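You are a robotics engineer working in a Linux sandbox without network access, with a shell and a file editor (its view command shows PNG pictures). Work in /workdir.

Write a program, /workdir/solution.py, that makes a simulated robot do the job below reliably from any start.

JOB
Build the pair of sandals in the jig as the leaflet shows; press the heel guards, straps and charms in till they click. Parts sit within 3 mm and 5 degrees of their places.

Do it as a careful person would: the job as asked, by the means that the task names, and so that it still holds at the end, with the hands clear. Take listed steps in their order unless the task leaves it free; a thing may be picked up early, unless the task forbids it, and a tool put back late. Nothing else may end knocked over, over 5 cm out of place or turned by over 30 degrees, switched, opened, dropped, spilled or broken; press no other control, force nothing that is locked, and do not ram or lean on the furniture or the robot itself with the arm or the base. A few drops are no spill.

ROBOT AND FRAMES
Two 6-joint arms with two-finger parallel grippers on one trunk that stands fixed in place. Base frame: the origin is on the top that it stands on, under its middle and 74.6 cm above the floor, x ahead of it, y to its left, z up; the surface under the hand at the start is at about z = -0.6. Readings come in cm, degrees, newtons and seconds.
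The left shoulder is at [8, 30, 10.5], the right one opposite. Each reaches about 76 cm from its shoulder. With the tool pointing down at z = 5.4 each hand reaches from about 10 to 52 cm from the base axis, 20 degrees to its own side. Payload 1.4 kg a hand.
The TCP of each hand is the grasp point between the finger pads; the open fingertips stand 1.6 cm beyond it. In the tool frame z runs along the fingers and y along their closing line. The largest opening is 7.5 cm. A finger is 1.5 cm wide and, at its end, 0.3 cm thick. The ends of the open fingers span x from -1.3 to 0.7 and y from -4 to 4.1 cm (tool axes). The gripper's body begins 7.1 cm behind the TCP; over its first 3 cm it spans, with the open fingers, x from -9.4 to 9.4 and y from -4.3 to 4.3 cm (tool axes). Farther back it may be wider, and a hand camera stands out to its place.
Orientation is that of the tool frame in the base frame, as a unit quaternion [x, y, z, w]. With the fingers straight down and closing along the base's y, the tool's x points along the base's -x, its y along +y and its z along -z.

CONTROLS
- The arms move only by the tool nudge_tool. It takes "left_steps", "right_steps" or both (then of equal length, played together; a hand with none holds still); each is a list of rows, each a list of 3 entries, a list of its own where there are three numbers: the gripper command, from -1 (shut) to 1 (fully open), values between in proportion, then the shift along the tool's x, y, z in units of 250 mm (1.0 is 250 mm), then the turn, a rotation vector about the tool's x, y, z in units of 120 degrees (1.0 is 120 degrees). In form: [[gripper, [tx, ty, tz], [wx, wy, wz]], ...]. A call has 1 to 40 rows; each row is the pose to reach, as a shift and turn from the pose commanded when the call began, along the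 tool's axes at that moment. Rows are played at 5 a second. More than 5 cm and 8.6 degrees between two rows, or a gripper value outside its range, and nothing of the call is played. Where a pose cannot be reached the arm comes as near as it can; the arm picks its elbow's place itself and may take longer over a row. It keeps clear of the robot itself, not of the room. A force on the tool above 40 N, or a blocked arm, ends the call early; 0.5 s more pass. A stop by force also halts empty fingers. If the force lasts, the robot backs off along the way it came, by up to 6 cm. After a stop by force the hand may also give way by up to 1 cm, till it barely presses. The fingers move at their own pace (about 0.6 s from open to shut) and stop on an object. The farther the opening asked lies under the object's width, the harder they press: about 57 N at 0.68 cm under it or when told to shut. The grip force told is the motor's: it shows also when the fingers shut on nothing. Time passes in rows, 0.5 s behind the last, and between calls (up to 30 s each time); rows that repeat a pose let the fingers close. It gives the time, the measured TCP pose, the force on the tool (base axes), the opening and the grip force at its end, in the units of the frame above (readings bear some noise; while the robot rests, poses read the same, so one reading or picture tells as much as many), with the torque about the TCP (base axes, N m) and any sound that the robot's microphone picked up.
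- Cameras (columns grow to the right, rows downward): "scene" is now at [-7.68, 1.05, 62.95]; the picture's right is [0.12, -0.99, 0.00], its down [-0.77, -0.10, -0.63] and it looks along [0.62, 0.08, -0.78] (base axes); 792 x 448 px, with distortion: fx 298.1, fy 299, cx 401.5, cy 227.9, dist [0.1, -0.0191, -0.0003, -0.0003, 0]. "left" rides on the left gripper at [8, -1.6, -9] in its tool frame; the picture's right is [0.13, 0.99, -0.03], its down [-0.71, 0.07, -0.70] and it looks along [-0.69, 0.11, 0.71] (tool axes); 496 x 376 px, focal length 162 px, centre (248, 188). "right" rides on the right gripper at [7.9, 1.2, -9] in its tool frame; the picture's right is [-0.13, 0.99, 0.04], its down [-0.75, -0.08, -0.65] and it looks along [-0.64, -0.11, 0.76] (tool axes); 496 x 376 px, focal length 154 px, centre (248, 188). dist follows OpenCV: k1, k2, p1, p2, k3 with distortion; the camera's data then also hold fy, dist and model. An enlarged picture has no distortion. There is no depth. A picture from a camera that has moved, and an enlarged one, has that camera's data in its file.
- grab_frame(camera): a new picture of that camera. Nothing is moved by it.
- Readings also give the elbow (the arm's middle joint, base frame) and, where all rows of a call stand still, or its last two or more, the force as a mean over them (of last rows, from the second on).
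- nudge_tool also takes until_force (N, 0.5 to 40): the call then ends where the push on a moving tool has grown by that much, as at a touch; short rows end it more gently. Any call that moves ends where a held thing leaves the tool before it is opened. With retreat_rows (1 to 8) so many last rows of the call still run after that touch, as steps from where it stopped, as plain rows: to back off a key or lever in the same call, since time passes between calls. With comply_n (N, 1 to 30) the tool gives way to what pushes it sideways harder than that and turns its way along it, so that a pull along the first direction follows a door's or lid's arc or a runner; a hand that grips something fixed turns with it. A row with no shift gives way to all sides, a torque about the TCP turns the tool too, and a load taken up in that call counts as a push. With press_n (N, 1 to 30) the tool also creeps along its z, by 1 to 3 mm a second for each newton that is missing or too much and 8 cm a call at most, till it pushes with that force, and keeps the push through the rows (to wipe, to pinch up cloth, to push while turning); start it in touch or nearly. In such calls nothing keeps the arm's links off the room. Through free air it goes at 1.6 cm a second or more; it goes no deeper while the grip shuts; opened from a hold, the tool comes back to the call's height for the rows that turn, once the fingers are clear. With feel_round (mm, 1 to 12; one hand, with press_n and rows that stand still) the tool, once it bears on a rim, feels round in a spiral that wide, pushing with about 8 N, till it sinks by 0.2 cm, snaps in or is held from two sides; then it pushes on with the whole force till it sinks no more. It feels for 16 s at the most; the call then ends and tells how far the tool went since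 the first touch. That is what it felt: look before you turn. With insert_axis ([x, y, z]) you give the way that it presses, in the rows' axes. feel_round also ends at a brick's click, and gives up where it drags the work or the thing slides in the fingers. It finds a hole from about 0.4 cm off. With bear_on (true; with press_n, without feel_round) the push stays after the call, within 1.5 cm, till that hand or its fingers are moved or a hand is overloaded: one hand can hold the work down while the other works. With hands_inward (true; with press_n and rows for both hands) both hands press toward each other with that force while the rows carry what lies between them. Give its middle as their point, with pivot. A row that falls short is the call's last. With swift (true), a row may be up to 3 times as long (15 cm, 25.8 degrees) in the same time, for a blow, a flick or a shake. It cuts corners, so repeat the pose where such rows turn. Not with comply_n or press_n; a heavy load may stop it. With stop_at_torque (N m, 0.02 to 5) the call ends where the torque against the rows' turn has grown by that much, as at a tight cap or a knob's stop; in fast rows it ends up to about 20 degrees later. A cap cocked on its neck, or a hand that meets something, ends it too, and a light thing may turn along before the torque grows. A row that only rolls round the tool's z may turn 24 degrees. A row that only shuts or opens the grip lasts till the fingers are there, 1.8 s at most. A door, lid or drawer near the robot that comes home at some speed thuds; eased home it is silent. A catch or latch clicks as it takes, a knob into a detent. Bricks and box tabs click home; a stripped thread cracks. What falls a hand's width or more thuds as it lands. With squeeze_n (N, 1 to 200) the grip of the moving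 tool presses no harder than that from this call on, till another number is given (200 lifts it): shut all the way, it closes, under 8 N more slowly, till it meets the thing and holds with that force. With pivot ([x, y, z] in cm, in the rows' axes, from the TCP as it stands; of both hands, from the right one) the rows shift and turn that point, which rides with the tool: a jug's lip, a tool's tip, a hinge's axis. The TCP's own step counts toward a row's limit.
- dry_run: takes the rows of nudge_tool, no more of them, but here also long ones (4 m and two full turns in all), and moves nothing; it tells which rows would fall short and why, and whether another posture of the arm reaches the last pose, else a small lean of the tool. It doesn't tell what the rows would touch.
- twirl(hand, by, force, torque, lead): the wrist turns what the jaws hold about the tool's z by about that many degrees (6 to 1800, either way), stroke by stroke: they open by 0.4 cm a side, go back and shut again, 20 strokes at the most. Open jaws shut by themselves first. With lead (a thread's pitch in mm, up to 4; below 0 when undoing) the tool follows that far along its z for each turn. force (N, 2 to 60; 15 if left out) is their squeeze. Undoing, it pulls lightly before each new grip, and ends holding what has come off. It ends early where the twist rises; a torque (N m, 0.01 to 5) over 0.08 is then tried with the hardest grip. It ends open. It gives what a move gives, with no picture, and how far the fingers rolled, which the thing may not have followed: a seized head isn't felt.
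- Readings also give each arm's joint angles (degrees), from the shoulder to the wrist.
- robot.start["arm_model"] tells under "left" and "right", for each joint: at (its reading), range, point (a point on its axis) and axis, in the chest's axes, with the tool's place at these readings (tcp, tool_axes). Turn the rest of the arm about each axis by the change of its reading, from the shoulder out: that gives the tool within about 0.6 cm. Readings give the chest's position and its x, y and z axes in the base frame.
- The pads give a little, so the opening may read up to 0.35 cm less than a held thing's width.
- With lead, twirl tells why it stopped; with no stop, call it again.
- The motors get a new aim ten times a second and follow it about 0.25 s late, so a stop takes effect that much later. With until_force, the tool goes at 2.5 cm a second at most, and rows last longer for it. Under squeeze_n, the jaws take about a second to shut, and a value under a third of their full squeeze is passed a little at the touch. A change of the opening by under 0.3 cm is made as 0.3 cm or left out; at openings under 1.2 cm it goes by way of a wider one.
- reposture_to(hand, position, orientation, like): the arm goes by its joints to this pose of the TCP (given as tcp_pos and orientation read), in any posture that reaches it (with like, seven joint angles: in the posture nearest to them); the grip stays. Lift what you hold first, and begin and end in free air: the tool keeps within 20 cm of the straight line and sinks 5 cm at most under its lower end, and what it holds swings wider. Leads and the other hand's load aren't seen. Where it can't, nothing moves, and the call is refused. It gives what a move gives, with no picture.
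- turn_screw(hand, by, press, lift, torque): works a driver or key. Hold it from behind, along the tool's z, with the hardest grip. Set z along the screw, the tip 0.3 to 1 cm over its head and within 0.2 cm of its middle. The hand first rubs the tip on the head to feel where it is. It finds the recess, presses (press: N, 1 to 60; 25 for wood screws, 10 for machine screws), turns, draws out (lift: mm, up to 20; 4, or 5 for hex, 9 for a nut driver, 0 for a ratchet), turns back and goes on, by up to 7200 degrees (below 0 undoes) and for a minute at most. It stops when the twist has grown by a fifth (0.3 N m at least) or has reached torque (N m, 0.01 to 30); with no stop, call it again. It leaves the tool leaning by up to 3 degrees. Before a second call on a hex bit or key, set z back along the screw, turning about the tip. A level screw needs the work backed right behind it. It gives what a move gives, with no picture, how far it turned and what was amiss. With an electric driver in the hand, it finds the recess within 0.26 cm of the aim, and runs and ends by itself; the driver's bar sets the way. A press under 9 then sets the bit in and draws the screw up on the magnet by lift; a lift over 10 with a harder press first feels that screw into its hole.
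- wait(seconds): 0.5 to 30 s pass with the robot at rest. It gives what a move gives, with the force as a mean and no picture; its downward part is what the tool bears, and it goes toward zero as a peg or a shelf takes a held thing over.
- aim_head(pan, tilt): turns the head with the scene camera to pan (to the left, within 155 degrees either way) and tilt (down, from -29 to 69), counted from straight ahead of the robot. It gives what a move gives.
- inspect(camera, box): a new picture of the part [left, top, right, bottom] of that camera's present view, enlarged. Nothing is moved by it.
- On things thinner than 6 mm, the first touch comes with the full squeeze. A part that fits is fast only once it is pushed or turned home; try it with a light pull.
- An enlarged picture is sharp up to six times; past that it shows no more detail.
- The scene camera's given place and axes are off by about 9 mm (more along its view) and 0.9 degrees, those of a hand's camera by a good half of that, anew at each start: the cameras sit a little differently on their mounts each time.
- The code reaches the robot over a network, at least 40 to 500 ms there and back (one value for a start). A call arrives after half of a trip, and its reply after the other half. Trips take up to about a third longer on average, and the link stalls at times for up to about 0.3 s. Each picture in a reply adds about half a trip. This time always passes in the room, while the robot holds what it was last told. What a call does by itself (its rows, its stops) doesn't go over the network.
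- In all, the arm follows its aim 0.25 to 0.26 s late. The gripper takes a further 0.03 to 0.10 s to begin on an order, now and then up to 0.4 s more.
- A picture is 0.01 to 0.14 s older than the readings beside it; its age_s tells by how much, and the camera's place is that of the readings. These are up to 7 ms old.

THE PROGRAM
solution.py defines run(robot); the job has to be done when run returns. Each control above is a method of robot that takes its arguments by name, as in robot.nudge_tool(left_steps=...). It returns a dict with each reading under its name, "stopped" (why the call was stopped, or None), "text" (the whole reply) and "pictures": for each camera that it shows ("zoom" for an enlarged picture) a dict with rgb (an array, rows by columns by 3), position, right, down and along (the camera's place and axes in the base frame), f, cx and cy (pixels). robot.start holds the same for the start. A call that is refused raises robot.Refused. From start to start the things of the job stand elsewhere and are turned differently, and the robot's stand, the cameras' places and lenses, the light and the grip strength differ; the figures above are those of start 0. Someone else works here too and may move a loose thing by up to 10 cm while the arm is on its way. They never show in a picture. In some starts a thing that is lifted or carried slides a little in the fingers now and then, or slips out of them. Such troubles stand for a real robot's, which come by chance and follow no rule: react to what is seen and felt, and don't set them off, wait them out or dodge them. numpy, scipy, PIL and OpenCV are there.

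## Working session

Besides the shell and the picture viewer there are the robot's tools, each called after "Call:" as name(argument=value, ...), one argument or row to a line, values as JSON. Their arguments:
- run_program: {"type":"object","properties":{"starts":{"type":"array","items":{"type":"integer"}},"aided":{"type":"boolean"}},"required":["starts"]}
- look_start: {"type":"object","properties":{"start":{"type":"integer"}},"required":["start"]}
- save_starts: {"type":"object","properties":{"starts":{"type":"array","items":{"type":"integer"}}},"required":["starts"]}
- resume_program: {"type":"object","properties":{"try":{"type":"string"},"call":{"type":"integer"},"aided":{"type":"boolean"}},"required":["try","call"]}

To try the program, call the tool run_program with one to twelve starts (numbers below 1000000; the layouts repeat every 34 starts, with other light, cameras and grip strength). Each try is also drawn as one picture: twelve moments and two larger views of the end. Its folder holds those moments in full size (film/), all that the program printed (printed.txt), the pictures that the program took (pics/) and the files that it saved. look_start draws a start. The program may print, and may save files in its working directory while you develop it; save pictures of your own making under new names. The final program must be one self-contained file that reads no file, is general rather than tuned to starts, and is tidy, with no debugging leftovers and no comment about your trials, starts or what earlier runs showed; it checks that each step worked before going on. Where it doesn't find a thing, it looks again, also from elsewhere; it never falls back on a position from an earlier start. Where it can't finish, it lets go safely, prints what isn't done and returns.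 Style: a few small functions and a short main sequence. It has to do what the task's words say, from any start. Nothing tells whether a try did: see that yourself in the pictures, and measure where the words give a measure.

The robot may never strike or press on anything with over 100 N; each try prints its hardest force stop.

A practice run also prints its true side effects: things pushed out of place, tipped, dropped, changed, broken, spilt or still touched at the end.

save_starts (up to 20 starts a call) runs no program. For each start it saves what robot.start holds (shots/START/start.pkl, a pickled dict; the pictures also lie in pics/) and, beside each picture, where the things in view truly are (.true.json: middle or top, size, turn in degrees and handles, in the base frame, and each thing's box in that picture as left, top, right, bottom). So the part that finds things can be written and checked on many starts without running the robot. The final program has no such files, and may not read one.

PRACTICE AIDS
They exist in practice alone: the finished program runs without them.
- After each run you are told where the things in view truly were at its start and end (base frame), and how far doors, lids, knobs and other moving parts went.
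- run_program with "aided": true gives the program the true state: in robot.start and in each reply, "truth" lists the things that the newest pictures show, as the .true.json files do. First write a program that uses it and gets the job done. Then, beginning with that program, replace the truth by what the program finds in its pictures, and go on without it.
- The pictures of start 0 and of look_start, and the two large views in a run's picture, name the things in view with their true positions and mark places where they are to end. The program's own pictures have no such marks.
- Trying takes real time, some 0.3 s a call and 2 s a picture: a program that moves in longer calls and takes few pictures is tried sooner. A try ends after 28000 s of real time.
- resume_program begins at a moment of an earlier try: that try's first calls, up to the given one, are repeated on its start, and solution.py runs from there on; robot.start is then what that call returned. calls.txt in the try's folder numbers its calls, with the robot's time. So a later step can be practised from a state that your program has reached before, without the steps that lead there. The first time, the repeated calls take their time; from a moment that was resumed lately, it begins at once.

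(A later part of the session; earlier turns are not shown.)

```bash
cd /workdir && cat src/9_*.py
```

```text
# ------------------------------------------------------------------ looking

def refit(bench, arm, thing, spread, guesses=None, axes=np.eye(3), mesh=None):
    """Takes a picture and fits a thing whose pose is nearly known: the pose and the share of edges that match."""
    guesses, mesh = np.array(guesses or [thing.T]), mesh or thing.mesh
    middles, blockers = move(guesses, mesh.middle), bench.blockers(arm, thing)
    view = arm.view(middles.mean(0), mesh.size + 1.5 + np.ptp(middles[:, 2]))
    per_cm = view.focal[0] / norm(middles[0] - view.T[:3, 3])
    scales = np.geomspace(max(3, per_cm * spread[0] / 3), max(1, per_cm * .025), 4)[[0, 1, 2, 3, 3]]
    T, share = max((fit(mesh, guess, [view], spread, blockers, scales, axes) for guess in guesses), key=lambda found: found[1])
    log('  refit', thing.name, share, gap(guesses[0], T)); snap(view, thing, T, blockers, None if mesh is thing.mesh else (arm.grasp, min(1, (arm.width + .03) / arm.span)))  # DEV
    return T, share


def locate(bench, arm, host):
    """Where this hand's camera sees a thing that stands still."""
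    T, share = refit(bench, arm, host, (.15, .15, .12, .6, .6, 1))
    return T if share > .45 else host.T


def nearest_seat(part):
    return part.look_alike(part.seats[0], part.T)


def misfit(part):
    """How far a part is from its seat: sideways, upward at its worst corner, and turned about the vertical."""
    seat, hull = nearest_seat(part), part.mesh.hull
    off = gap(seat @ pose(part.mesh.middle), part.T @ pose(part.mesh.middle))
    return norm(off[:2]), (move(part.T, hull) - move(seat, hull))[:, 2].max(), abs(off[5]) * (len(part.symmetry) < 20)


def in_its_host(part):
    return part.host is not None and part.host.placed and misfit(part)[0] < 1.5


def find_in_seat(bench, arm, part):
    """Looks whether a part stands in its seat, at whatever depth."""
    seen = locate(bench, arm, part.host) @ inv(part.host.T)
    guesses = [lift(height) @ seen @ nearest_seat(part) for height in np.arange(0, part.entry + .4, .25)]
    T, share = refit(bench, arm, part, (.15, .15, .2, 5, 5, 6), guesses)
    if share > .5:
        part.T, part.seen_closely = inv(seen) @ T, True
    return share > .5


def recognise(bench, arm, part):
    """Searches a close picture for a part that may lie any way round near its supposed place."""
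    if in_its_host(part) and find_in_seat(bench, arm, part):
        return True
    reach = 2 if part.mesh.size < 9 else 1.2
    view, fingers = arm.view(part.middle, part.mesh.size + 2 * reach), move(arm.tool, finger_triangles(arm.width))
    if part.mesh.size > 9:
        centre = pose(part.mesh.middle)
        poses = pose(part.middle) @ turn('z', heading(part.T) + np.array([-4, -2, 0, 2, 4, 176, 178, 180, 182, 184])) @ inv(centre)
        spread = 1, 1, .3, 1, 1, 10
    else:
        poses, spread = np.concatenate([part.T[None], part.poses_at(part.middle, 12)]), (1, 1, 1, 8, 8, 15)
    twins = [other for other in bench.loose() if other.kind == part.kind and part.outlines] or [part]
    (score, T), found = max(((best_pose(one, poses, view, reach, spread, 5, fingers), one) for one in twins),
                            key=lambda match: match[0][0])
    log(' recognise', part.name, '->', found.name, score, gap(part.T, T), 'tilt', tilt(T), 'low', move(T, part.mesh.hull)[:, 2].min()); snap(view, found, T)  # DEV
    if score > .6:
        part.T, found.T = found.T, found.look_alike(T, part.T)
        found.T, found.seen_closely = bench.at_rest(found, found.T), True
    return score > .6 and found is part


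def examine(bench, part):
    """Looks at a part, and at what lies close to it, with a hand's camera."""
    room, tried = bench.room(), []
    for _ in range(3):
        options = []
        for arm in bench.arms:
            q, cost = viewpoints(arm, part.middle, part.mesh.size, room)
            sight = unit((arm.place(q) @ arm.mount)[:, :3, 3] - part.middle)
            cost += norm(part.middle - arm.base[:3, 3]) / 12 + (arm is not bench.active) + sum(5 * sight @ way for way in tried)
            options += zip(cost, sight, q, itertools.repeat(arm))
        if not options:
            break
        _, sight, q, arm = min(options, key=lambda option: option[0])
        tried.append(sight)
        bench.go(arm, q, WIDEST)
        if recognise(bench, arm, part):
            for other in bench.neighbours(part, 3):
                if not other.seen_closely:
                    recognise(bench, arm, other)
            return
    part.wrong_places.append(part.middle)
    part.T = None
    raise Trouble('the %s is not where it was seen' % part.name)


# ------------------------------------------------------------------ taking and placing

def check_hold(bench, arm):
    """Measures how the part sits in the hand."""
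    part = arm.load
    part.T = arm.tool @ inv(arm.grasp)
    mesh = part.mesh if part.kind == 'charm' else part.mesh.squashed(arm.grasp, min(1, (arm.width + .03) / arm.span))
    for spread in (.15, .06, .15, 2, 4, 4), (.6, .1, .6, 4, 20, 10):
        T, share = refit(bench, arm, part, spread, None, arm.tool[:3, :3], mesh)
        if share > .5:
            part.T, arm.grasp = T, inv(T) @ arm.tool
            return
    raise Trouble('the %s does not sit in the hand as it should' % part.name)


def take(bench, part, plan):
    """Picks the part up, after a last look at it from just above."""
    arm, handling = plan.arm, HANDLING[part.kind]
    bench.go(arm, arm.joints(lift(handling.rise) @ part.T @ plan.grasp), plan.opening)
    arm.glide(lift(handling.rise) @ part.T @ plan.grasp, 4)
    T, share = refit(bench, arm, part, (.25, .25, .15, 2, 2, 5))
    if share < .45:
        part.seen_closely = False
        raise Trouble('the %s has moved' % part.name)
    part.T = T
    arm.glide(lift(handling.rise - .6) @ T @ plan.grasp, 3)
    arm.settle(T @ plan.grasp, .13)
    tool = arm.tool
    if part.kind in ('guard', 'strap') and (plan.place.host is part.host or in_its_host(part)) and abs(plan.grasp[0, 1]) > .7:
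        arm.grip(plan.width + .25)
        arm.grip(plan.width - .14)  # any tighter, and it would be too narrow for its slots
    else:
        arm.grip(0, handling.squeeze)
    log(' gripped', part.name, 'width', arm.width, 'of', plan.width, 'force', arm.reply[arm.side + '_gripper_force'], gap(tool, arm.tool))  # DEV
    arm.load, arm.grasp, arm.span, part.seen_closely = part, inv(T) @ tool, plan.width, False
    arm.grasp = arm.grasp @ pose((0, (inv(arm.grasp) @ plan.grasp)[1, 3], 0))
    if not (.5 if part.kind == 'strap' else .8) * plan.width - .35 < arm.width < plan.width + .3:
        let_go(arm, plan.opening, handling.rise)
        raise Trouble('the fingers missed the %s' % part.name)
    arm.glide(lift(handling.rise) @ tool, 2)
    check_hold(bench, arm)


def let_go(arm, opening, rise):
    if arm.load:
        arm.load.T = arm.tool @ inv(arm.grasp)
    arm.load = None
    arm.grip(opening)
    arm.rise(rise)


def press(arm, T, point, force):
    """Presses down harder and harder, and eases off again. Tells whether anything clicked."""
    reached = 0
    for level in np.linspace(0, force, int(force // 7) + 2)[1:]:
        if not arm.clicked:
            arm.push(T, point, np.r_[np.linspace(reached, level, 4)[1:], level, level])
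            reached = level
            log('  push', level, arm.reply[arm.side + '_contact_force'], gap(T, arm.tool))  # DEV
    arm.push(T, point, np.r_[np.linspace(reached, 0, int(reached // 4) + 2)[1:], 0, 0])
    return arm.clicked


def enter(bench, arm, host, seat, entry):
    """Lowers the held part into the opening of its host, whose rim lies `entry` above the seat. Returns the seat's pose."""
    part, dip = arm.load, min(entry, .5)
    target = host.T @ seat
    for attempt in range(4):
        arm.glide(lift(entry + .5) @ target @ arm.grasp, 6)
        check_hold(bench, arm)
        target = locate(bench, arm, host) @ seat
        rim = lift(entry) @ target @ arm.grasp
        corners = move(inv(arm.grasp), part.mesh.hull[move(target, part.mesh.hull)[:, 2].argsort()[:40]])
        arm.settle(lift(.25) @ rim, .09, corners)
        arm.glide(lift(-dip) @ rim, 6, .2)
        for reach in (.12, .22, 0):
            depth = (move(rim, corners) - move(arm.tool, corners))[:, 2].mean()
            log('  depth', depth, gap(rim, arm.tool))  # DEV
            if depth > min(.25, move(rim, finger_points(arm.width))[:, 2].min() - move(rim, corners)[:, 2].min() - .15):
                return target
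            if reach:
                arm.stir(lift(-dip) @ rim, reach, 8 / part.mesh.size * reach * 4)
    raise Trouble('the %s does not go into the %s' % (part.name, host.name))


def put(bench, plan):
    """Carries the held part to its place, as squarely as the hand can hold it there, and lets go of it."""
    arm, part, (host, T, *_) = plan.arm, plan.arm.load, plan.place
    handling, leans = HANDLING[part.kind], np.arange(-12., 13, 2)
    held = Grasps(arm.grasp[None], None, np.array([arm.width + .4]), None)
    poses = leaning(T, arm.grasp[:3, 1], leans)
    costs = workable(arm, lift(.15) @ poses, held, abs(leans)[:, None], bench.room(), handling.rise - .5)[:, 0]
    lean = leans[np.minimum(costs, 99 + abs(leans)).argmin()] * (len(part.rests) > 1)
    log(' put', part.name, host and host.name, costs.min(), 'lean', lean, 'grasp off', gap(np.eye(4), inv(plan.grasp) @ arm.grasp))  # DEV
    entry = 0 if host is None else part.entry
    T = lift(-handling.short * (host is part.host)) @ T
    target = leaning(T, arm.grasp[:3, 1], lean)
    bench.go(arm, arm.joints(lift(min(handling.rise, entry + 1.5)) @ target @ arm.grasp))
    if host is None:
        check_hold(bench, arm)
        arm.glide(lift(-.1 - move(target, part.mesh.hull)[:, 2].min()) @ target @ arm.grasp, 8, .4)
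    else:
        target = enter(bench, arm, host, inv(host.T) @ target, entry)
        goal = lift(max(0, handling.short - .2)) @ target @ arm.grasp
        arm.glide(goal, 3, .3)
        if host is part.host and not handling.short:
            force = handling.force if tilt(goal) > 155 and part.kind == 'charm' else 6
            part.clicked = press(arm, goal, move(target, (*part.mesh.middle[:2], 0)), force)
    let_go(arm, max(plan.opening, arm.width + .6), handling.rise)
    part.T = T
    return arm


def press_on_top(bench, part, shift):
    """Presses a part home with the fingertips, which first work it sideways by the shift."""
    y, opening, ways = {'guard': (-1.45, 3.5, [0]), 'strap': (.6, 0, [0, 90])}.get(part.kind, (0, 0, [0, 90]))
    top = move(part.T, (0, y, 0))
    top[2] = move(part.T, part.mesh.hull)[:, 2].max() - .5 * (part.kind == 'sole')
    grasps = make_grasps([((0, 0, 0), way, opening, way / 90) for way in ways], np.arange(-15., 16, 5), [(.07, 0, 0)], (0,))
    costs = [workable(arm, lift(.6) @ pose([top]), grasps, grasps.cost[None] + (arm is not bench.active), bench.room(), 1)[0] for arm in bench.arms]
    if not np.isfinite(costs).any():
        raise Trouble('no hand gets at the %s' % part.name)
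    which, k = np.unravel_index(np.argmin(costs), np.shape(costs))
    arm, T = bench.arms[which], pose(top) @ grasps.pose[k]
    bench.go(arm, arm.joints(lift(1.5) @ T), opening)
    arm.settle(lift(.4) @ T, .12)
    arm.glide(lift(-.3) @ T, 2, .2)
    T = pose((*shift[:2], -.3)) @ T
    if HANDLING[part.kind].force < 10:
        arm.stir(lift(-.4) @ T, .2, 2)
    part.clicked |= press(arm, T, top, HANDLING[part.kind].force)
    arm.rise(2)


# ------------------------------------------------------------------ the job

def carry(bench, part, plan):
    log(' direct' if plan.place.host is part.host else ' aside', part.name, plan.arm.side, plan.cost, plan.place.host and plan.place.host.kind, plan.place.T[:2, 3], 'tilt', tilt(part.T), tilt(plan.place.T), 'tool', 180 - tilt(part.T @ plan.grasp), 180 - tilt(plan.place.T @ plan.grasp), 'lean', plan.place.lean, 'w', plan.width, plan.opening)  # DEV
    take(bench, part, plan)
    arm = put(bench, plan)
    part.tries += plan.place.host is part.host
    if plan.place.host is part.host and find_in_seat(bench, arm, part):
        make_fast(bench, part)


def set_aside(bench, part):
    """Lays a part down where it is out of the way; if no hand gets at it, the nearest neighbour goes first."""
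    for one in [part, *bench.neighbours(part, 5)]:
        if not one.seen_closely:
            examine(bench, one)
        room = bench.room(one)
        for plan in moves(bench.arms, one, one.T, resting_places(bench, one, room), room)[:1]:
            return carry(bench, one, plan)
    raise Trouble('no hand gets at the %s' % part.name)


def near_seat(part):
    """Whether a part lies so well in its seat that pressing will bring it home."""
    aside, high, turned = misfit(part)
    limit = part.entry + (-.1 if part.kind in ('guard', 'strap') else .4)
    return aside < .5 and high < limit and turned < 12 and not (part.turned_over and tilt(part.T) > 90)


def turn_over(part):
    """A heel guard's ends look alike, but only one of them clicks: notes that it stands on the wrong one."""
    part.T, part.turned_over, part.tries = part.look_alike(part.T, part.T @ part.symmetry[int(tilt(part.T) < 90)]), True, 0


def make_fast(bench, part):
    """Presses on a part that lies in its seat, till it is home."""
    for pressed in range(3):
        aside, high, turned = misfit(part)
        log(' misfit', part.name, aside, high, turned, 'clicked', part.clicked)  # DEV
        if part.clicked or (HANDLING[part.kind].force < 10 and aside < .25 and high < .28 and turned < 4.5):
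            part.T, part.placed = nearest_seat(part), True
            return
        if not near_seat(part):
            break
        if pressed and part.kind == 'guard' and high < .5:
            return turn_over(part)
        press_on_top(bench, part, gap(part.T, nearest_seat(part)))
        examine(bench, part)
    raise Trouble('the %s is not in its seat' % part.name)


def advance(bench, part):
    """Takes the next step that brings the part to its seat."""
    if part.T is None:
        bench.find(part)
    examine(bench, part)
    if near_seat(part):
        return make_fast(bench, part)
    if part.kind == 'guard' and part.tries > 1:
        turn_over(part)
    for other in bench.in_the_way(part):
        return set_aside(bench, other)
    for count in 1, 2, 3:
        plan = first_move(bench, part, part.T, bench.room(part), count)
        if plan and plan.place.host is bench.rack and not bench.rack.seen_closely:
            return examine(bench, bench.rack)
        if plan:
            return carry(bench, part, plan)
    set_aside(bench, part)


def install(bench, part):
    for _ in range(10):
        try:
            advance(bench, part)
        except Trouble as why:
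            print('%s: %s' % (part.name, why)); log('TROUBLE', part.name, why)  # DEV
            bench.free_hands()
        if part.placed:
            return
    raise Trouble('the %s could not be fitted' % part.name)
```

```bash
cd /workdir && cat src/8_*.py
```

```text
# ------------------------------------------------------------------ choosing grasps

# By kind: squeeze (N), force that presses it home (N), height of the approach, how far short of its seat it is let go
Handling = namedtuple('Handling', 'squeeze force rise short')
HANDLING = {'sole': Handling(14, 6, 2.4, 0), 'cushion': Handling(9, 6, 1.8, .5), 'footbed': Handling(10, 6, 1.8, .27),
            'guard': Handling(6, 34, 3.4, .5), 'strap': Handling(6, 34, 2.4, .4), 'charm': Handling(200, 34, 2.2, 0)}
# Where on the pads a part may sit: x in the tool's frame, distance from the tip, cost
PADS = [(.07, .75, 0), (.07, .42, .2), (.07, .28, .5), (.4, .23, 1), (-.3, .23, 1)]
Grasps = namedtuple('Grasps', 'pose width opening cost')
Place = namedtuple('Place', 'host T cost lean', defaults=(0, 0))
Move = namedtuple('Move', 'cost arm grasp width opening place')


def opposite_sides(outline, z, step):
    """Pinches across an outline that will not slip."""
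    for angle in np.arange(0, 180, step):
        R = turn('z', angle)[:2, :2]
        along, aside = (outline @ R).T
        a, b = aside[along > along.max() - .03], aside[along < along.min() + .03]
        skew = max(a.min() - b.max(), b.min() - a.max(), 0) / np.ptp(along)
        if skew < .4:
            centre = R @ ((along.max() + along.min()) / 2, (a.mean() + b.mean()) / 2)
            yield (*centre, z), angle, np.ptp(along), 8 * skew + .7 * (max(np.ptp(a), np.ptp(b)) < .25 * np.ptp(along)) + np.ptp(along) / 2


def pinches(part):
    """Where the fingers may close on a part: the point between them, their direction about z, the width and a cost."""
    top, outline = part.mesh.hull[:, 2].max(), part.mesh.hull[:, :2]
    if part.kind == 'charm':
        return list(opposite_sides(outline, .47, 9))
    if part.kind == 'cushion':
        return list(opposite_sides(outline, top - .1, 15))
    if part.kind == 'footbed':
        return [((0, y, top - .15), 0, 4.9, abs(y - .5) / 3) for y in (-1, .5, 2, 3.5)]
    if part.kind == 'sole':
        sides = [[np.interp(y, *side[np.argsort(side[:, 1])].T[::-1]) for side in (outline[outline[:, 0] < 0], outline[outline[:, 0] > 0])]
                 for y in (-1, -2.5, -4)]
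        return [(((a + b) / 2, y, -.4), 0, b - a, -y / 4) for y, (a, b) in zip((-1, -2.5, -4), sides)]
    if part.kind == 'guard':
        return [((0, -.44, top / 2 + z), 0, 4.89, abs(z) / 2) for z in (-1, 0, 1)]
    return [((0, .3, 2.3), 0, 5.84, 4), ((0, 0, top - .2), 90, 5.6, 0)]


def make_grasps(points, pitches, pads, margins):
    """Poses of the tool in a part's frame."""
    rows = [(pose(point) @ turn('z', angle + flip) @ turn('y', 180 + pitches) @ pose((-x, 0, depth - TIP)),
             width, min(WIDEST, width + 2 * margin), cost + pad_cost + 4 * (margins[0] - margin))
            for (point, angle, width, cost), flip, (x, depth, pad_cost), margin in itertools.product(points, (-90, 90), pads, margins)]
    poses, *others = zip(*rows)
    return Grasps(np.concatenate(poses), *(np.repeat(column, len(pitches)) for column in others))


def grasps_of(part):
    most = 30 if len(part.rests) == 1 else 180
    return make_grasps(pinches(part), np.arange(-most, min(most + 1, 180), 6.), PADS[part.kind == 'charm':], (.55, .3))


def workable(arm, places, grasps, costs, room, rise, enough=np.inf):
    """Adds to the costs, by place and grasp, what it takes to get the hand there; infinite where that cannot be done."""
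    downward, sideways = (places[:, 2, :3] @ grasps.pose[:, :3, axis].T for axis in (2, 1))
    pairs = RANDOM.permutation(np.argwhere(np.isfinite(costs) & (downward < -.5) & (abs(sideways) < .35)))[:20000]
    i, k = pairs.T
    T, totals = places[i] @ grasps.pose[k], np.full(costs.shape, np.inf)
    q = arm.joints(np.array([T, lift(rise) @ T]))
    slack = arm.leeway(q).min(0)
    cost = costs[i, k] + 4 * (1 + downward[i, k]) + 4 * abs(sideways[i, k]) + (10 - slack).clip(0) / 5
    order = np.flatnonzero(slack > 3)
    order = order[np.argsort(cost[order])]
    for first in range(0, len(order), 200):
        n = order[first:first + 200]
        fingers = move(T[n], finger_points(grasps.opening[k[n]]))
        free = np.minimum(room.headroom(room.fine, fingers), room.headroom(room.wide, move(T[n], BODY)) - .2)
        crowding = (.3 - room.headroom(room.wide, fingers)).clip(0, .5)
        good = free > .09
        good[good] = arm_is_clear(arm, q[:, n[good]], room).all(0)
        totals[i[n], k[n]] = np.where(good, cost[n] + 4 * (.3 - free).clip(0) + crowding, np.inf)
        if np.isfinite(totals).sum() >= enough:
            break
    return totals


def leaning(T, axis, lean):
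    """The pose, tipped about one of its own axes."""
    return T @ pose(R=spin(np.multiply.outer(lean, axis)))


def ways_to_take(arm, part, T, room):
    grasps = grasps_of(part)
    costs = workable(arm, T[None], grasps, grasps.cost[None] + norm(T[:3, 3] - arm.base[:3, 3]) / 30, room, HANDLING[part.kind].rise)[0]
    return Grasps(*(column[np.isfinite(costs)] for column in grasps._replace(cost=costs)))


def moves(arms, part, T, places, room):
    """For the places that the part can be taken to from the pose T: the best move to each, the cheapest first."""
    _, poses, place_costs, leans = map(np.array, zip(*places))
    found = []
    for arm in arms:
        grasps = ways_to_take(arm, part, T, room)
        if len(grasps.pose):
            costs = workable(arm, leaning(poses, (1., 0, 0), leans), grasps, place_costs[:, None] + grasps.cost, room, HANDLING[part.kind].rise, 400)
            found += [Move(row[k], arm, grasps.pose[k], grasps.width[k], grasps.opening[k], place)
                      for place, row, k in zip(places, costs, costs.argmin(1)) if np.isfinite(row[k])]
    return sorted(found, key=lambda option: option.cost)


def seat_places(part):
    seats = part.seats[(tilt(part.seats) < 90) | (part.kind == 'guard' and not part.turned_over)]
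    return [Place(part.host, lift(HANDLING[part.kind].short) @ T) for T in seats]


def awkwardness(part, poses):
    """How far these poses are turned from the part's seat."""
    between = inv(part.seat @ part.symmetry[:1 if part.turned_over else None])[:, None] @ poses
    turned = np.degrees(np.arccos(((np.trace(between[..., :3, :3], axis1=-2, axis2=-1) - 1) / 2).clip(-1, 1)))
    return (tilt(between) / 15 + turned / 90).min(0)


def table_places(part, arms, room):
    """Free places on the table, in front of the robot, where the part may be laid down."""
    spots = Chart(TABLE[0] + 10, (TABLE[1, 0] - 10, 20), 4).points().reshape(-1, 3) + (*RANDOM.uniform(-2, 2, 2), 0)
    clearance = Room.chart.lookup(ndimage.distance_transform_edt(room.fine == 0), spots) * Room.chart.step
    reach = np.min([abs(norm((spots - arm.base[:3, 3])[:, :2], axis=1) - 32) for arm in arms], 0)
    costs = reach / 8 + norm(spots, axis=1) / 25 + (11 - clearance).clip(0) / 3
    good = np.flatnonzero((clearance > 3) & (move(inv(arms[0].stand), spots)[:, 0] > 14))
    chosen = good[np.argsort(costs[good] + RANDOM.uniform(0, 1, len(good)))[:20]]
    rests = [alike for rest in part.rests for alike in sorted(part.symmetry[:, :3, :3] @ rest, key=part.T[2, :3].dot)[:2]]
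    turns = orientations(np.unique(np.round(rests, 6), axis=0), folds(1), 30) @ pose(-part.mesh.middle)
    turns[:, 2, 3] -= move(turns, part.mesh.hull)[..., 2].min(1)
    poses = (pose(spots[chosen])[:, None] @ turns).reshape(-1, 4, 4)
    samples = part.mesh.points[::len(part.mesh.points) // 60] - part.mesh.middle
    footprint = part.mesh.middle + np.vstack([samples * .4, samples + .5 * unit(samples)])
    free = Room.chart.lookup(room.wide, move(poses, footprint)).max(1) == 0
    costs = np.repeat(costs[chosen], len(turns)) + awkwardness(part, poses) + RANDOM.uniform(2, 3, len(poses))
    return [Place(None, T, cost) for T, cost in zip(poses[free], costs[free])]


def rack_places(part, rack, others):
    """The rack's free holes; a peg may also go in a little askew."""
    holes = [hole for hole in move(rack.T, ring(RACK_HOLES, RACK_HEIGHT)) if all(other.distance_to([hole]) > 1.3 for other in others)]
    poses = [pose(hole) @ turn('z', angle) for hole, angle in itertools.product(holes, range(0, 360, 15))]
    return [Place(rack, T, awkwardness(part, T)[0] + abs(lean) / 6 + RANDOM.uniform(), lean) for T in poses for lean in (0, -6, 6)]


def resting_places(bench, part, room):
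    places = table_places(part, bench.arms, room)
    if part.kind == 'charm' and bench.rack.T is not None:
        places += rack_places(part, bench.rack, [other for other in bench.loose() if other is not part])
    return places


def first_move(bench, part, T, room, count):
    """The first of so many moves that take the part from the pose T to its seat, if there are such."""
    places = resting_places(bench, part, room) if count > 1 else seat_places(part)
    for option in moves(bench.arms, part, T, places, room)[:6]:
        if count == 1 or first_move(bench, part, option.place.T, room, count - 1):
            return option
```

```bash
cd /workdir && cat src/1_*.py src/1z*.py src/2_*.py
```

```text
"""Builds the pair of sandals in the jig.

All poses are 4 x 4 matrices (cm, degrees) in the jig's frame: the origin is on the table under the
jig's middle, x points to the right foot, y to the toes and z up. Parts are found by matching
their outlines in the pictures, and both arms are calibrated by looking at the jig.
"""
import copy
import itertools
from collections import namedtuple

import cv2
import numpy as np
from scipy import fft, ndimage
from scipy.interpolate import CubicSpline
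from scipy.optimize import least_squares
from scipy.spatial import ConvexHull
from scipy.spatial.transform import Rotation

cv2.setNumThreads(1)
RANDOM = np.random.default_rng(0)
norm = np.linalg.norm


class Trouble(Exception):
    """A step that did not work out."""


# ------------------------------------------------------------------ poses

def turn(axis, angle):
    """Turn(s) about 'x', 'y' or 'z'."""
    angle = np.radians(angle)
    i, j = {'x': (1, 2), 'y': (2, 0), 'z': (0, 1)}[axis]
    T = np.zeros(np.shape(angle) + (4, 4)) + np.eye(4)
    T[..., i, i] = T[..., j, j] = np.cos(angle)
    T[..., j, i] = np.sin(angle)
    T[..., i, j] = -T[..., j, i]
    return T


def pose(p=(0, 0, 0), R=np.eye(3)):
    T = np.zeros(np.broadcast_shapes(np.shape(p)[:-1], R.shape[:-2]) + (4, 4)) + np.eye(4)
    T[..., :3, :3], T[..., :3, 3] = R[..., :3, :3], p
    return T


def lift(height):
    return pose((0, 0, height))


def spin(vector):
    return Rotation.from_rotvec(vector, degrees=True).as_matrix()


def angles(T):
    return Rotation.from_matrix(T[..., :3, :3]).as_rotvec(degrees=True)


def inv(T):
    R = np.swapaxes(T[..., :3, :3], -1, -2)
    return pose(-(R @ T[..., :3, 3:])[..., 0], R)


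def move(T, points):
    """Points as the pose(s) place them."""
    turned = np.asarray(points, float) @ np.swapaxes(T[..., :3, :3], -1, -2)
    return turned + (T[..., None, :3, 3] if np.ndim(points) > 1 else T[..., :3, 3])


def gap(A, B):
    """Shift and turn, along the world's axes, that lead from A to B."""
    return np.concatenate([B[..., :3, 3] - A[..., :3, 3], angles(B @ inv(A))], -1)


def nudged(T, step):
    return pose(T[:3, 3] + step[:3], spin(step[3:]) @ T[:3, :3])


def unit(v):
    return v / (norm(v, axis=-1, keepdims=True) + 1e-12)


def tilt(T):
    return np.degrees(np.arccos(np.clip(T[..., 2, 2], -1, 1)))


def righted(down):
    """The least turn that makes this direction point down."""
    axis = np.cross(down, (0, 0, -1.)) + (1e-9, 0, 0)
    return pose(R=spin(unit(axis) * np.degrees(np.arccos(np.clip(-down[2], -1, 1)))))


def heading(T):
    return np.degrees(np.arctan2(T[1, 0] - T[0, 1], T[0, 0] + T[1, 1]))


# ------------------------------------------------------------------ outlines and solids

def arc(radius, first, last, count, centre=(0, 0)):
    a = np.radians(np.linspace(first, last, count))
    return np.c_[np.cos(a), np.sin(a)] * radius + centre


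def circle(radius, count=20, centre=(0, 0)):
    return arc(radius, 0, 360, count + 1, centre)[:-1]


def rounded(width, length, radius, count=4):
    corners = np.array([(1, 1), (-1, 1), (-1, -1), (1, -1)]) * (width / 2 - radius, length / 2 - radius)
    return np.vstack([arc(radius, 90 * k, 90 * k + 90, count, c) for k, c in enumerate(corners)])


def smooth(outline, count):
    closed = np.vstack([outline, outline[:1]])
    spline = CubicSpline(np.arange(len(closed)), closed, bc_type='periodic')
    return spline(np.arange(count) * len(outline) / count)


def grow(outline, by):
    along = unit(np.roll(outline, -1, 0) - outline)
    both = along + np.roll(along, 1, 0)
    return outline + both[:, ::-1] * (1, -1) * 2 * by / (both * both).sum(1, keepdims=True)


def mirror(outline):
    return np.asarray(outline)[::-1] * (-1, 1)


def ring(outline, z):
    return np.c_[outline, np.full(len(outline), float(z))]


def skin(*rings):
    """Triangles that join these rings."""
    a = np.array(rings, float)
    b = np.roll(a, -1, 1)
    tri = np.concatenate([np.stack(c, 2).reshape(-1, 3, 3) for c in ((a[:-1], b[:-1], b[1:]), (a[:-1], b[1:], a[1:]))])
    return tri[norm(np.cross(tri[:, 1] - tri[:, 0], tri[:, 2] - tri[:, 0]), axis=1) > 1e-9]


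def loft(*rings):
    """Triangles of the closed solid through these rings."""
    first, last = (np.zeros_like(r) + np.mean(r, 0) for r in (rings[0], rings[-1]))
    tri = skin(first, *rings, last)
    return tri if np.linalg.det(tri).sum() > 0 else tri[:, ::-1]


def prism(outline, bottom, top):
    return loft(ring(outline, bottom), ring(outline, top))


def cavity(outline, bottom, top):
    return skin(ring(grow(outline, .01), top), ring(outline, top), ring(outline, bottom), ring(grow(outline, -.01), bottom))


class Mesh:
    """A shape's triangles, with samples along its edges: place, direction and the two faces' normals."""

    def __init__(self, solids, step, shown=None, floors=(), like=None):
        self.tri, self.step, self.floors = np.concatenate(solids), step, floors
        normals = unit(np.cross(self.tri[:, 1] - self.tri[:, 0], self.tri[:, 2] - self.tri[:, 0]))
        a, b = self.tri.reshape(-1, 3), np.roll(self.tri, -1, 1).reshape(-1, 3)
        index = {(tuple(p), tuple(q)): i for i, (p, q) in enumerate(zip(a.round(5), b.round(5)))}
        pairs = np.array([(i, index[q, p]) for (p, q), i in index.items() if index.get((q, p), -1) > i])
        pairs = pairs[(normals[pairs[:, 0] // 3] * normals[pairs[:, 1] // 3]).sum(1) < .9999]
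        self.pair = pairs = like.pair if like else pairs  # DEV
        start, span = a[pairs[:, 0]], (b - a)[pairs[:, 0]]
        counts = np.maximum(1, np.round(norm(span, axis=1) / step)).astype(int)
        self.count = counts = like.count if like else counts  # DEV
        i = np.repeat(np.arange(len(pairs)), counts)
        self.points = start[i] + span[i] * np.concatenate([(np.arange(n) + .5) / n for n in counts])[:, None]
        self.along, self.face1, self.face2 = unit(span)[i], normals[pairs[i, 0] // 3], normals[pairs[i, 1] // 3]
        self.weight = np.minimum(1, (norm(span, axis=1) / counts)[i] / step) * (shown(self.points) if shown else 1)
        self.sharp = (self.face1 * self.face2).sum(1) < .72
        self.convex = (np.cross(self.face1, self.face2) * self.along).sum(1) > 0
        corners = np.unique(a.round(4), axis=0)
        self.hull = corners[ConvexHull(corners).vertices]
        self.middle = (corners.min(0) + corners.max(0)) / 2
        self.size = 2 * norm(corners - self.middle, axis=1).max()

    def squashed(self, grasp, share):
        """The shape as it looks when the fingers press it to this share of its width."""
        mesh, axis = copy.copy(self), grasp[:3, 1]
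        mesh.points, mesh.tri = (p + (share - 1) * ((p - grasp[:3, 3]) @ axis)[..., None] * axis for p in (self.points, self.tri))
        return mesh
NOTE, LAST, COUNT = [''], [None, None], [0, 0, 0.]  # DEV
def log(*a):  # DEV
    np.set_printoptions(precision=2, suppress=True, linewidth=250)  # DEV
    with open('log.txt', 'a') as f: print('%d %.0fs' % (COUNT[1], COUNT[2]), *[round(float(x), 2) if isinstance(x, (float, np.floating)) else x for x in a], file=f)  # DEV
def snap(view, thing, T, blockers=None, squash=None):  # DEV
    import pickle, os  # DEV
    os.makedirs('snaps', exist_ok=True); COUNT[0] += 1; v = copy.copy(view); v.blurs = {}; v.rgb = cv2.imencode('.png', view.rgb)[1]  # DEV
    pickle.dump(dict(view=v, name=thing.name, guess=thing.T, squash=squash, T=T, blockers=None if blockers is None else blockers.astype('f'), tool=LAST[1].tool, width=LAST[1].width, truth=LAST[0].get('truth')), open('snaps/%04d.pkl' % COUNT[1], 'wb'))  # DEV
def snap_plan(bench, view):  # DEV
    import pickle  # DEV
    im = np.ascontiguousarray(np.clip(from_above(view, PLAN, .6)[0] / view.white * 170, 0, 255).astype('uint8')[..., ::-1]); u = Room.chart.lookup(bench.clutter, PLAN.points())  # DEV
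    im[u > 0] = im[u > 0] * .6 + np.where(u[u > 0, None] > 8, (0, 60, 100), (100, 0, 100))  # DEV
    for p in bench.things(): cv2.polylines(im, [PLAN.cells(p.outline).round().astype('int32')], 1, (255, 255, 0))  # DEV
    cv2.imwrite('plan%04d.png' % COUNT[1], im[::-1]); v = copy.copy(view); v.blurs = {}; v.rgb = cv2.imencode('.jpg', view.rgb, [1, 97])[1]  # DEV
    pickle.dump(dict(view=v, q=[a.q for a in bench.arms], stand=bench.stand, T={p.name: p.T for p in bench.things()}), open('plan%04d.pkl' % COUNT[1], 'wb'))  # DEV


# ------------------------------------------------------------------ the jig and the parts (right foot)

JIG_TOP, POCKET_FLOOR, SOLE_HEIGHT = .98, .37, 2.09
POCKET = smooth(np.array([
    (-.2, -8.65), (1.45, -8.4), (2.75, -7.12), (3.12, -5.05), (3.35, -2.03), (3.58, .98), (3.6, 4.01), (3.01, 6.46),
    (1.53, 8.13), (-.4, 8.58), (-2.18, 7.96), (-3.24, 6.32), (-3.55, 3.97), (-3.48, 1.01), (-3.26, -1.99),
    (-3.06, -5), (-2.75, -6.99), (-1.76, -8.24)]), 54)
SOLE, HEEL, ROUND_AT, SQUARE_AT = grow(POCKET, -.11), (0, -5.65), (0, -5.42), (0, 3.18)
RECESS_DEPTH, WELL_DEPTH = .5, 1.29
TOE = np.array([(2.53, 6.1), (2.13, 6.81), (1.53, 7.43), (.815, 7.84), (-.1, 8.02), (-1.05, 7.9), (-1.88, 7.48), (-2.53, 6.63)])
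STRAP_SLOT = np.array([(2.53, 1.33), (2.93, 1.33), (2.93, 5.43), (2.53, 5.43)])
GUARD_SLOT = np.vstack([arc(2.52, 186.7, 353.3, 11, HEEL), arc(2.15, 352.2, 187.8, 11, HEEL)])
FLANK = np.vstack([GUARD_SLOT[11], (2.53, -1.45), STRAP_SLOT])
RECESS = np.vstack([FLANK, TOE, mirror(FLANK), GUARD_SLOT[:11]])
BED = grow(np.vstack([FLANK[1], TOE, FLANK[1] * (-1, 1), GUARD_SLOT[:10:-1]]), -.075)
LETTERS = {'left': [(-.36, -6.15), (.4, -6.15), (.4, -5.86), (0, -5.86), (0, -4.22), (-.36, -4.22)],
           'right': [(-.45, -6.15), (-.1, -6.15), (-.1, -5.3), (.1, -5.3), (.1, -6.15), (.47, -6.15), (.47, -4.4), (.3, -4.22), (-.45, -4.22)]}
PLATE = rounded(21, 21, .5)
POCKETS = POCKET + (5, 0), mirror(POCKET + (5, 0))
JIG = Mesh([prism(PLATE, POCKET_FLOOR, JIG_TOP), prism(PLATE, 0, POCKET_FLOOR - .001),
            *(cavity(o, POCKET_FLOOR, JIG_TOP) for o in POCKETS)], .5, lambda p: abs(p[:, 2] - POCKET_FLOOR + .001) > 1e-4)
BED_HEIGHT, CUSHION_HEIGHT, GUARD_HEIGHT, STRAP_HEIGHT, RACK_HEIGHT, HEAD, PEG = .85, .7, 3.56, 4.56, 1.29, .785, .6
ROUND, SQUARE = circle(1.484, 24), rounded(3.37, 2.97, .78)
RACK_HOLES = [(3.6 * k - 9, 0) for k in range(6)]


def sole_mesh(flip):
    def shown(points):
        on_floor = [cv2.pointPolygonTest(flip(BED).astype('f'), point[:2], True) > -.2 for point in points]
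        return (abs(points[:, 2] + WELL_DEPTH + .001) > 1e-4) & (on_floor | (abs(points[:, 2] + RECESS_DEPTH) > 1e-4))
    wells = [cavity(o, -WELL_DEPTH, -RECESS_DEPTH) for o in (circle(1.555, 20, ROUND_AT), rounded(3.49, 3.12, .86) + SQUARE_AT)]
    slots = [cavity(grow(o, -.002), -WELL_DEPTH - .001, -RECESS_DEPTH) for o in (STRAP_SLOT, mirror(STRAP_SLOT), GUARD_SLOT)]
    layers = [prism(flip(SOLE), -WELL_DEPTH, 0), prism(flip(SOLE), -SOLE_HEIGHT, -WELL_DEPTH - .001)]
    return Mesh([*layers, cavity(flip(RECESS), -RECESS_DEPTH, 0), *wells, *slots], .25, shown, [ring(flip(RECESS), -RECESS_DEPTH)])


def footbed_mesh(flip, letter):
    return Mesh([prism(flip(BED), 0, BED_HEIGHT), cavity(np.array(letter), BED_HEIGHT - .005, BED_HEIGHT)], .25)


def guard_mesh():
    section = np.array([(2.215, GUARD_HEIGHT), (2.485, GUARD_HEIGHT), (2.485, 0), (2.215, 0)])
    return Mesh([loft(*[np.c_[np.outer(section[:, 0], way), section[:, 1]] for way in arc(1, 190.2, 349.8, 13)])], .15)


def strap_mesh():
    ways = np.vstack([(1, 0), arc(1, 0, 90, 7)])
    half = np.vstack([(2.92, 1.24), ways[1:] * (2, 1.96) + (.92, STRAP_HEIGHT - 1.96)])
    outer = np.vstack([half, mirror(half)])
    inner = outer - .36 * np.vstack([ways, mirror(ways)])
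    band = loft(*[np.array([(o[0], -2.8, o[1]), (o[0], 2.8, o[1]), (i[0], 2.8, i[1]), (i[0], -2.8, i[1])]) for o, i in zip(outer, inner)])
    tabs = [prism(rounded(.33, 3.98, .01, 2) + (x, .4), 0, 1.241) for x in (-2.735, 2.735)]
    holes = [cavity(circle(.265, 12, (0, y)), STRAP_HEIGHT - .005, STRAP_HEIGHT) for y in (-1.9, 0, 1.9)]
    return Mesh([band, *tabs, *holes], .2, lambda p: abs(p[:, 2] - 1.241) > 1e-4)


def rack_mesh():
    holes = [cavity(circle(.255, 12, at), RACK_HEIGHT - .005, RACK_HEIGHT) for at in RACK_HOLES]
    return Mesh([prism(rounded(21.94, 2.8, .03, 2), 0, RACK_HEIGHT), *holes], .2)


def charm_mesh(outline):
    peg = loft(ring(circle(.138, 12), -PEG), ring(circle(.24, 12), .19 - PEG), ring(circle(.24, 12), .001))
    return Mesh([prism(outline, 0, HEAD), peg], .08, lambda p: abs(p[:, 2] - .001) > 1e-4)


def both_halves(half):
    """A closed outline from its right half, which runs from the heel end to the toe end."""
    return np.vstack([half, mirror(half[1:-1])])


def five_times(half):
    """A five-fold outline from half a sector, which runs from a notch to the point at the toe end."""
    sector = np.vstack([half, mirror(half[1:-1])])
    return np.vstack([sector @ turn('z', 72 * k)[:2, :2].T for k in range(5)])


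CHARMS = {
    'cloud': both_halves(np.array([(0, -.48), (.606, -.476), (.79, -.386), (.874, -.19), (.876, -.02), (.68, .19), (.475, .22),
                                   (.424, .443), (.216, .601), (0, .643)])),
    'ball': circle(.777, 24),
    'star': five_times(np.array([(.305, .42), (.076, .832), (0, .867)])),
    'diamond': rounded(1.338, 1.338, .19, 3) @ turn('z', 45)[:2, :2],
    'heart': both_halves(np.array([(0, -.764), (.085, -.682), (.733, .021), (.809, .253), (.736, .518), (.514, .692), (.223, .695), (0, .525)])),
    'flower': five_times(np.array([(.317, .437), (.287, .62), (.166, .749), (0, .799)]))}


def stable_rests(mesh, symmetry):
    """Directions, in a shape's own frame, that may point down while it lies at rest."""
    planes = ConvexHull(mesh.hull).equations
    normals, depths = planes[:, :3], -planes @ (*mesh.middle, 1)
    feet = mesh.middle + normals * depths[:, None]
    stable = ((feet @ normals.T + planes[:, 3]).max(1) < .02) & (depths < 1.8 * depths.min() + .1)
    rests = []
    for normal in normals[stable][np.argsort(depths[stable])]:
        if all((symmetry[:, :3, :3] @ normal @ rest).max() < .9 for rest in rests):
            rests.append(normal)
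    return rests


def orientations(rests, symmetry, step):
    """Turns that lay a shape on each of these rests at all headings, leaving out look-alikes."""
    turns = []
    for rest in rests:
        alike = (symmetry[:, :3, :3] @ rest @ rest > .999).sum()
        turns += list(turn('z', np.arange(0, 360 / alike, step)) @ righted(rest))
    return np.array(turns)


def folds(count):
    return turn('z', np.arange(count) * 360 / count)


class Part:
    """A thing on the table. Its place is `seat` in the frame of its `host`, which it enters by `entry` cm."""

    def __init__(self, name, kind, mesh, colour, symmetry=folds(1), host=None, seat=None, entry=0., outlines=None):
        self.name, self.kind, self.mesh, self.colour, self.symmetry = name, kind, mesh, colour, symmetry
        self.host, self.seat, self.entry, self.outlines = host, seat, entry, outlines
        self.rests = stable_rests(mesh, symmetry) if kind in ('guard', 'strap', 'charm') else [np.array([0, 0, -1.])]
        self.T, self.wrong_places, self.tries = None, [], 0
        self.placed = self.clicked = self.seen_closely = self.turned_over = False

    @property
    def middle(self):
        return move(self.T, self.mesh.middle)

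    @property
    def seats(self):
        """Its place as it may be turned there, all looking alike."""
        return self.host.T @ self.seat @ self.symmetry

    @property
    def outline(self):
        """The ground that it covers."""
        return cv2.convexHull(move(self.T, self.mesh.hull)[:, :2].astype('f'))[:, 0]

    def distance_to(self, points):
        """From the ground that it covers to the nearest of the points; below 0 for one inside."""
        outline = self.outline
        return -max(cv2.pointPolygonTest(outline, (float(p[0]), float(p[1])), True) for p in points)

    def look_alike(self, T, like):
        """Of the poses that look the same as T, the one that is turned least from `like`."""
        return T @ self.symmetry[norm(angles(inv(like) @ T @ self.symmetry), axis=1).argmin()]

    def poses_at(self, point, step):
        """All the ways it may lie with its middle at the point."""
        return pose(point) @ orientations(self.rests, self.symmetry, step) @ pose(-self.mesh.middle)


def make_parts():
    """The rack, and the parts in the order of the leaflet."""
    jig = Part('jig', 'jig', JIG, 'dark')
    jig.T, jig.placed = np.eye(4), True
    feet = [('left', mirror, -5, 'orange', [('cloud', 'white', 1), ('ball', 'blue', 24), ('star', 'yellow', 5)]),
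            ('right', np.array, 5, 'teal', [('diamond', 'green', 4), ('heart', 'red', 1), ('flower', 'purple', 5)])]
    either_end = np.array([np.eye(4), lift(GUARD_HEIGHT) @ turn('y', 180)])
    either_face = np.array([np.eye(4), lift(CUSHION_HEIGHT) @ turn('y', 180)])
    parts = []
    for foot, flip, x, colour, charms in feet:
        sole = Part(foot + ' sole', 'sole', sole_mesh(flip), 'white', folds(1), jig, pose((x, 0, POCKET_FLOOR + SOLE_HEIGHT)), .6,
                    [flip(SOLE), flip(RECESS)])
        strap = Part(colour + ' strap', 'strap', strap_mesh(), colour, folds(1), sole, pose((0, 2.98, -1.24)), 1.24)
        parts += [sole, strap,
                  Part(colour + ' heel guard', 'guard', guard_mesh(), colour, either_end, sole, pose((0, -5.63, -1.26)), 1.26),
                  Part(foot + ' footbed', 'footbed', footbed_mesh(flip, LETTERS[foot]), 'cream', folds(1), sole, lift(-RECESS_DEPTH),
                       RECESS_DEPTH, [flip(BED)])]
        for name, outline, shade, count, at in ('round', ROUND, 'blue', 24, ROUND_AT), ('square', SQUARE, 'pink', 2, SQUARE_AT):
            parts.append(Part('%s %s cushion' % (foot, name), 'cushion', Mesh([prism(outline, 0, CUSHION_HEIGHT)], .12), shade,
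                              (folds(count)[:, None] @ either_face).reshape(-1, 4, 4), sole, pose((*at, .05 - WELL_DEPTH)), .75))
        for y, (name, shade, count) in zip((-1.9, 0, 1.9), charms):
            parts.append(Part('%s %s charm' % (shade, name), 'charm', charm_mesh(CHARMS[name]), shade, folds(count), strap,
                              pose((0, y, STRAP_HEIGHT)), PEG))
    parts.sort(key=lambda part: ('sole', 'cushion', 'footbed', 'guard', 'strap', 'charm').index(part.kind))
    return Part('rack', 'rack', rack_mesh(), 'dark', folds(2)), parts
```

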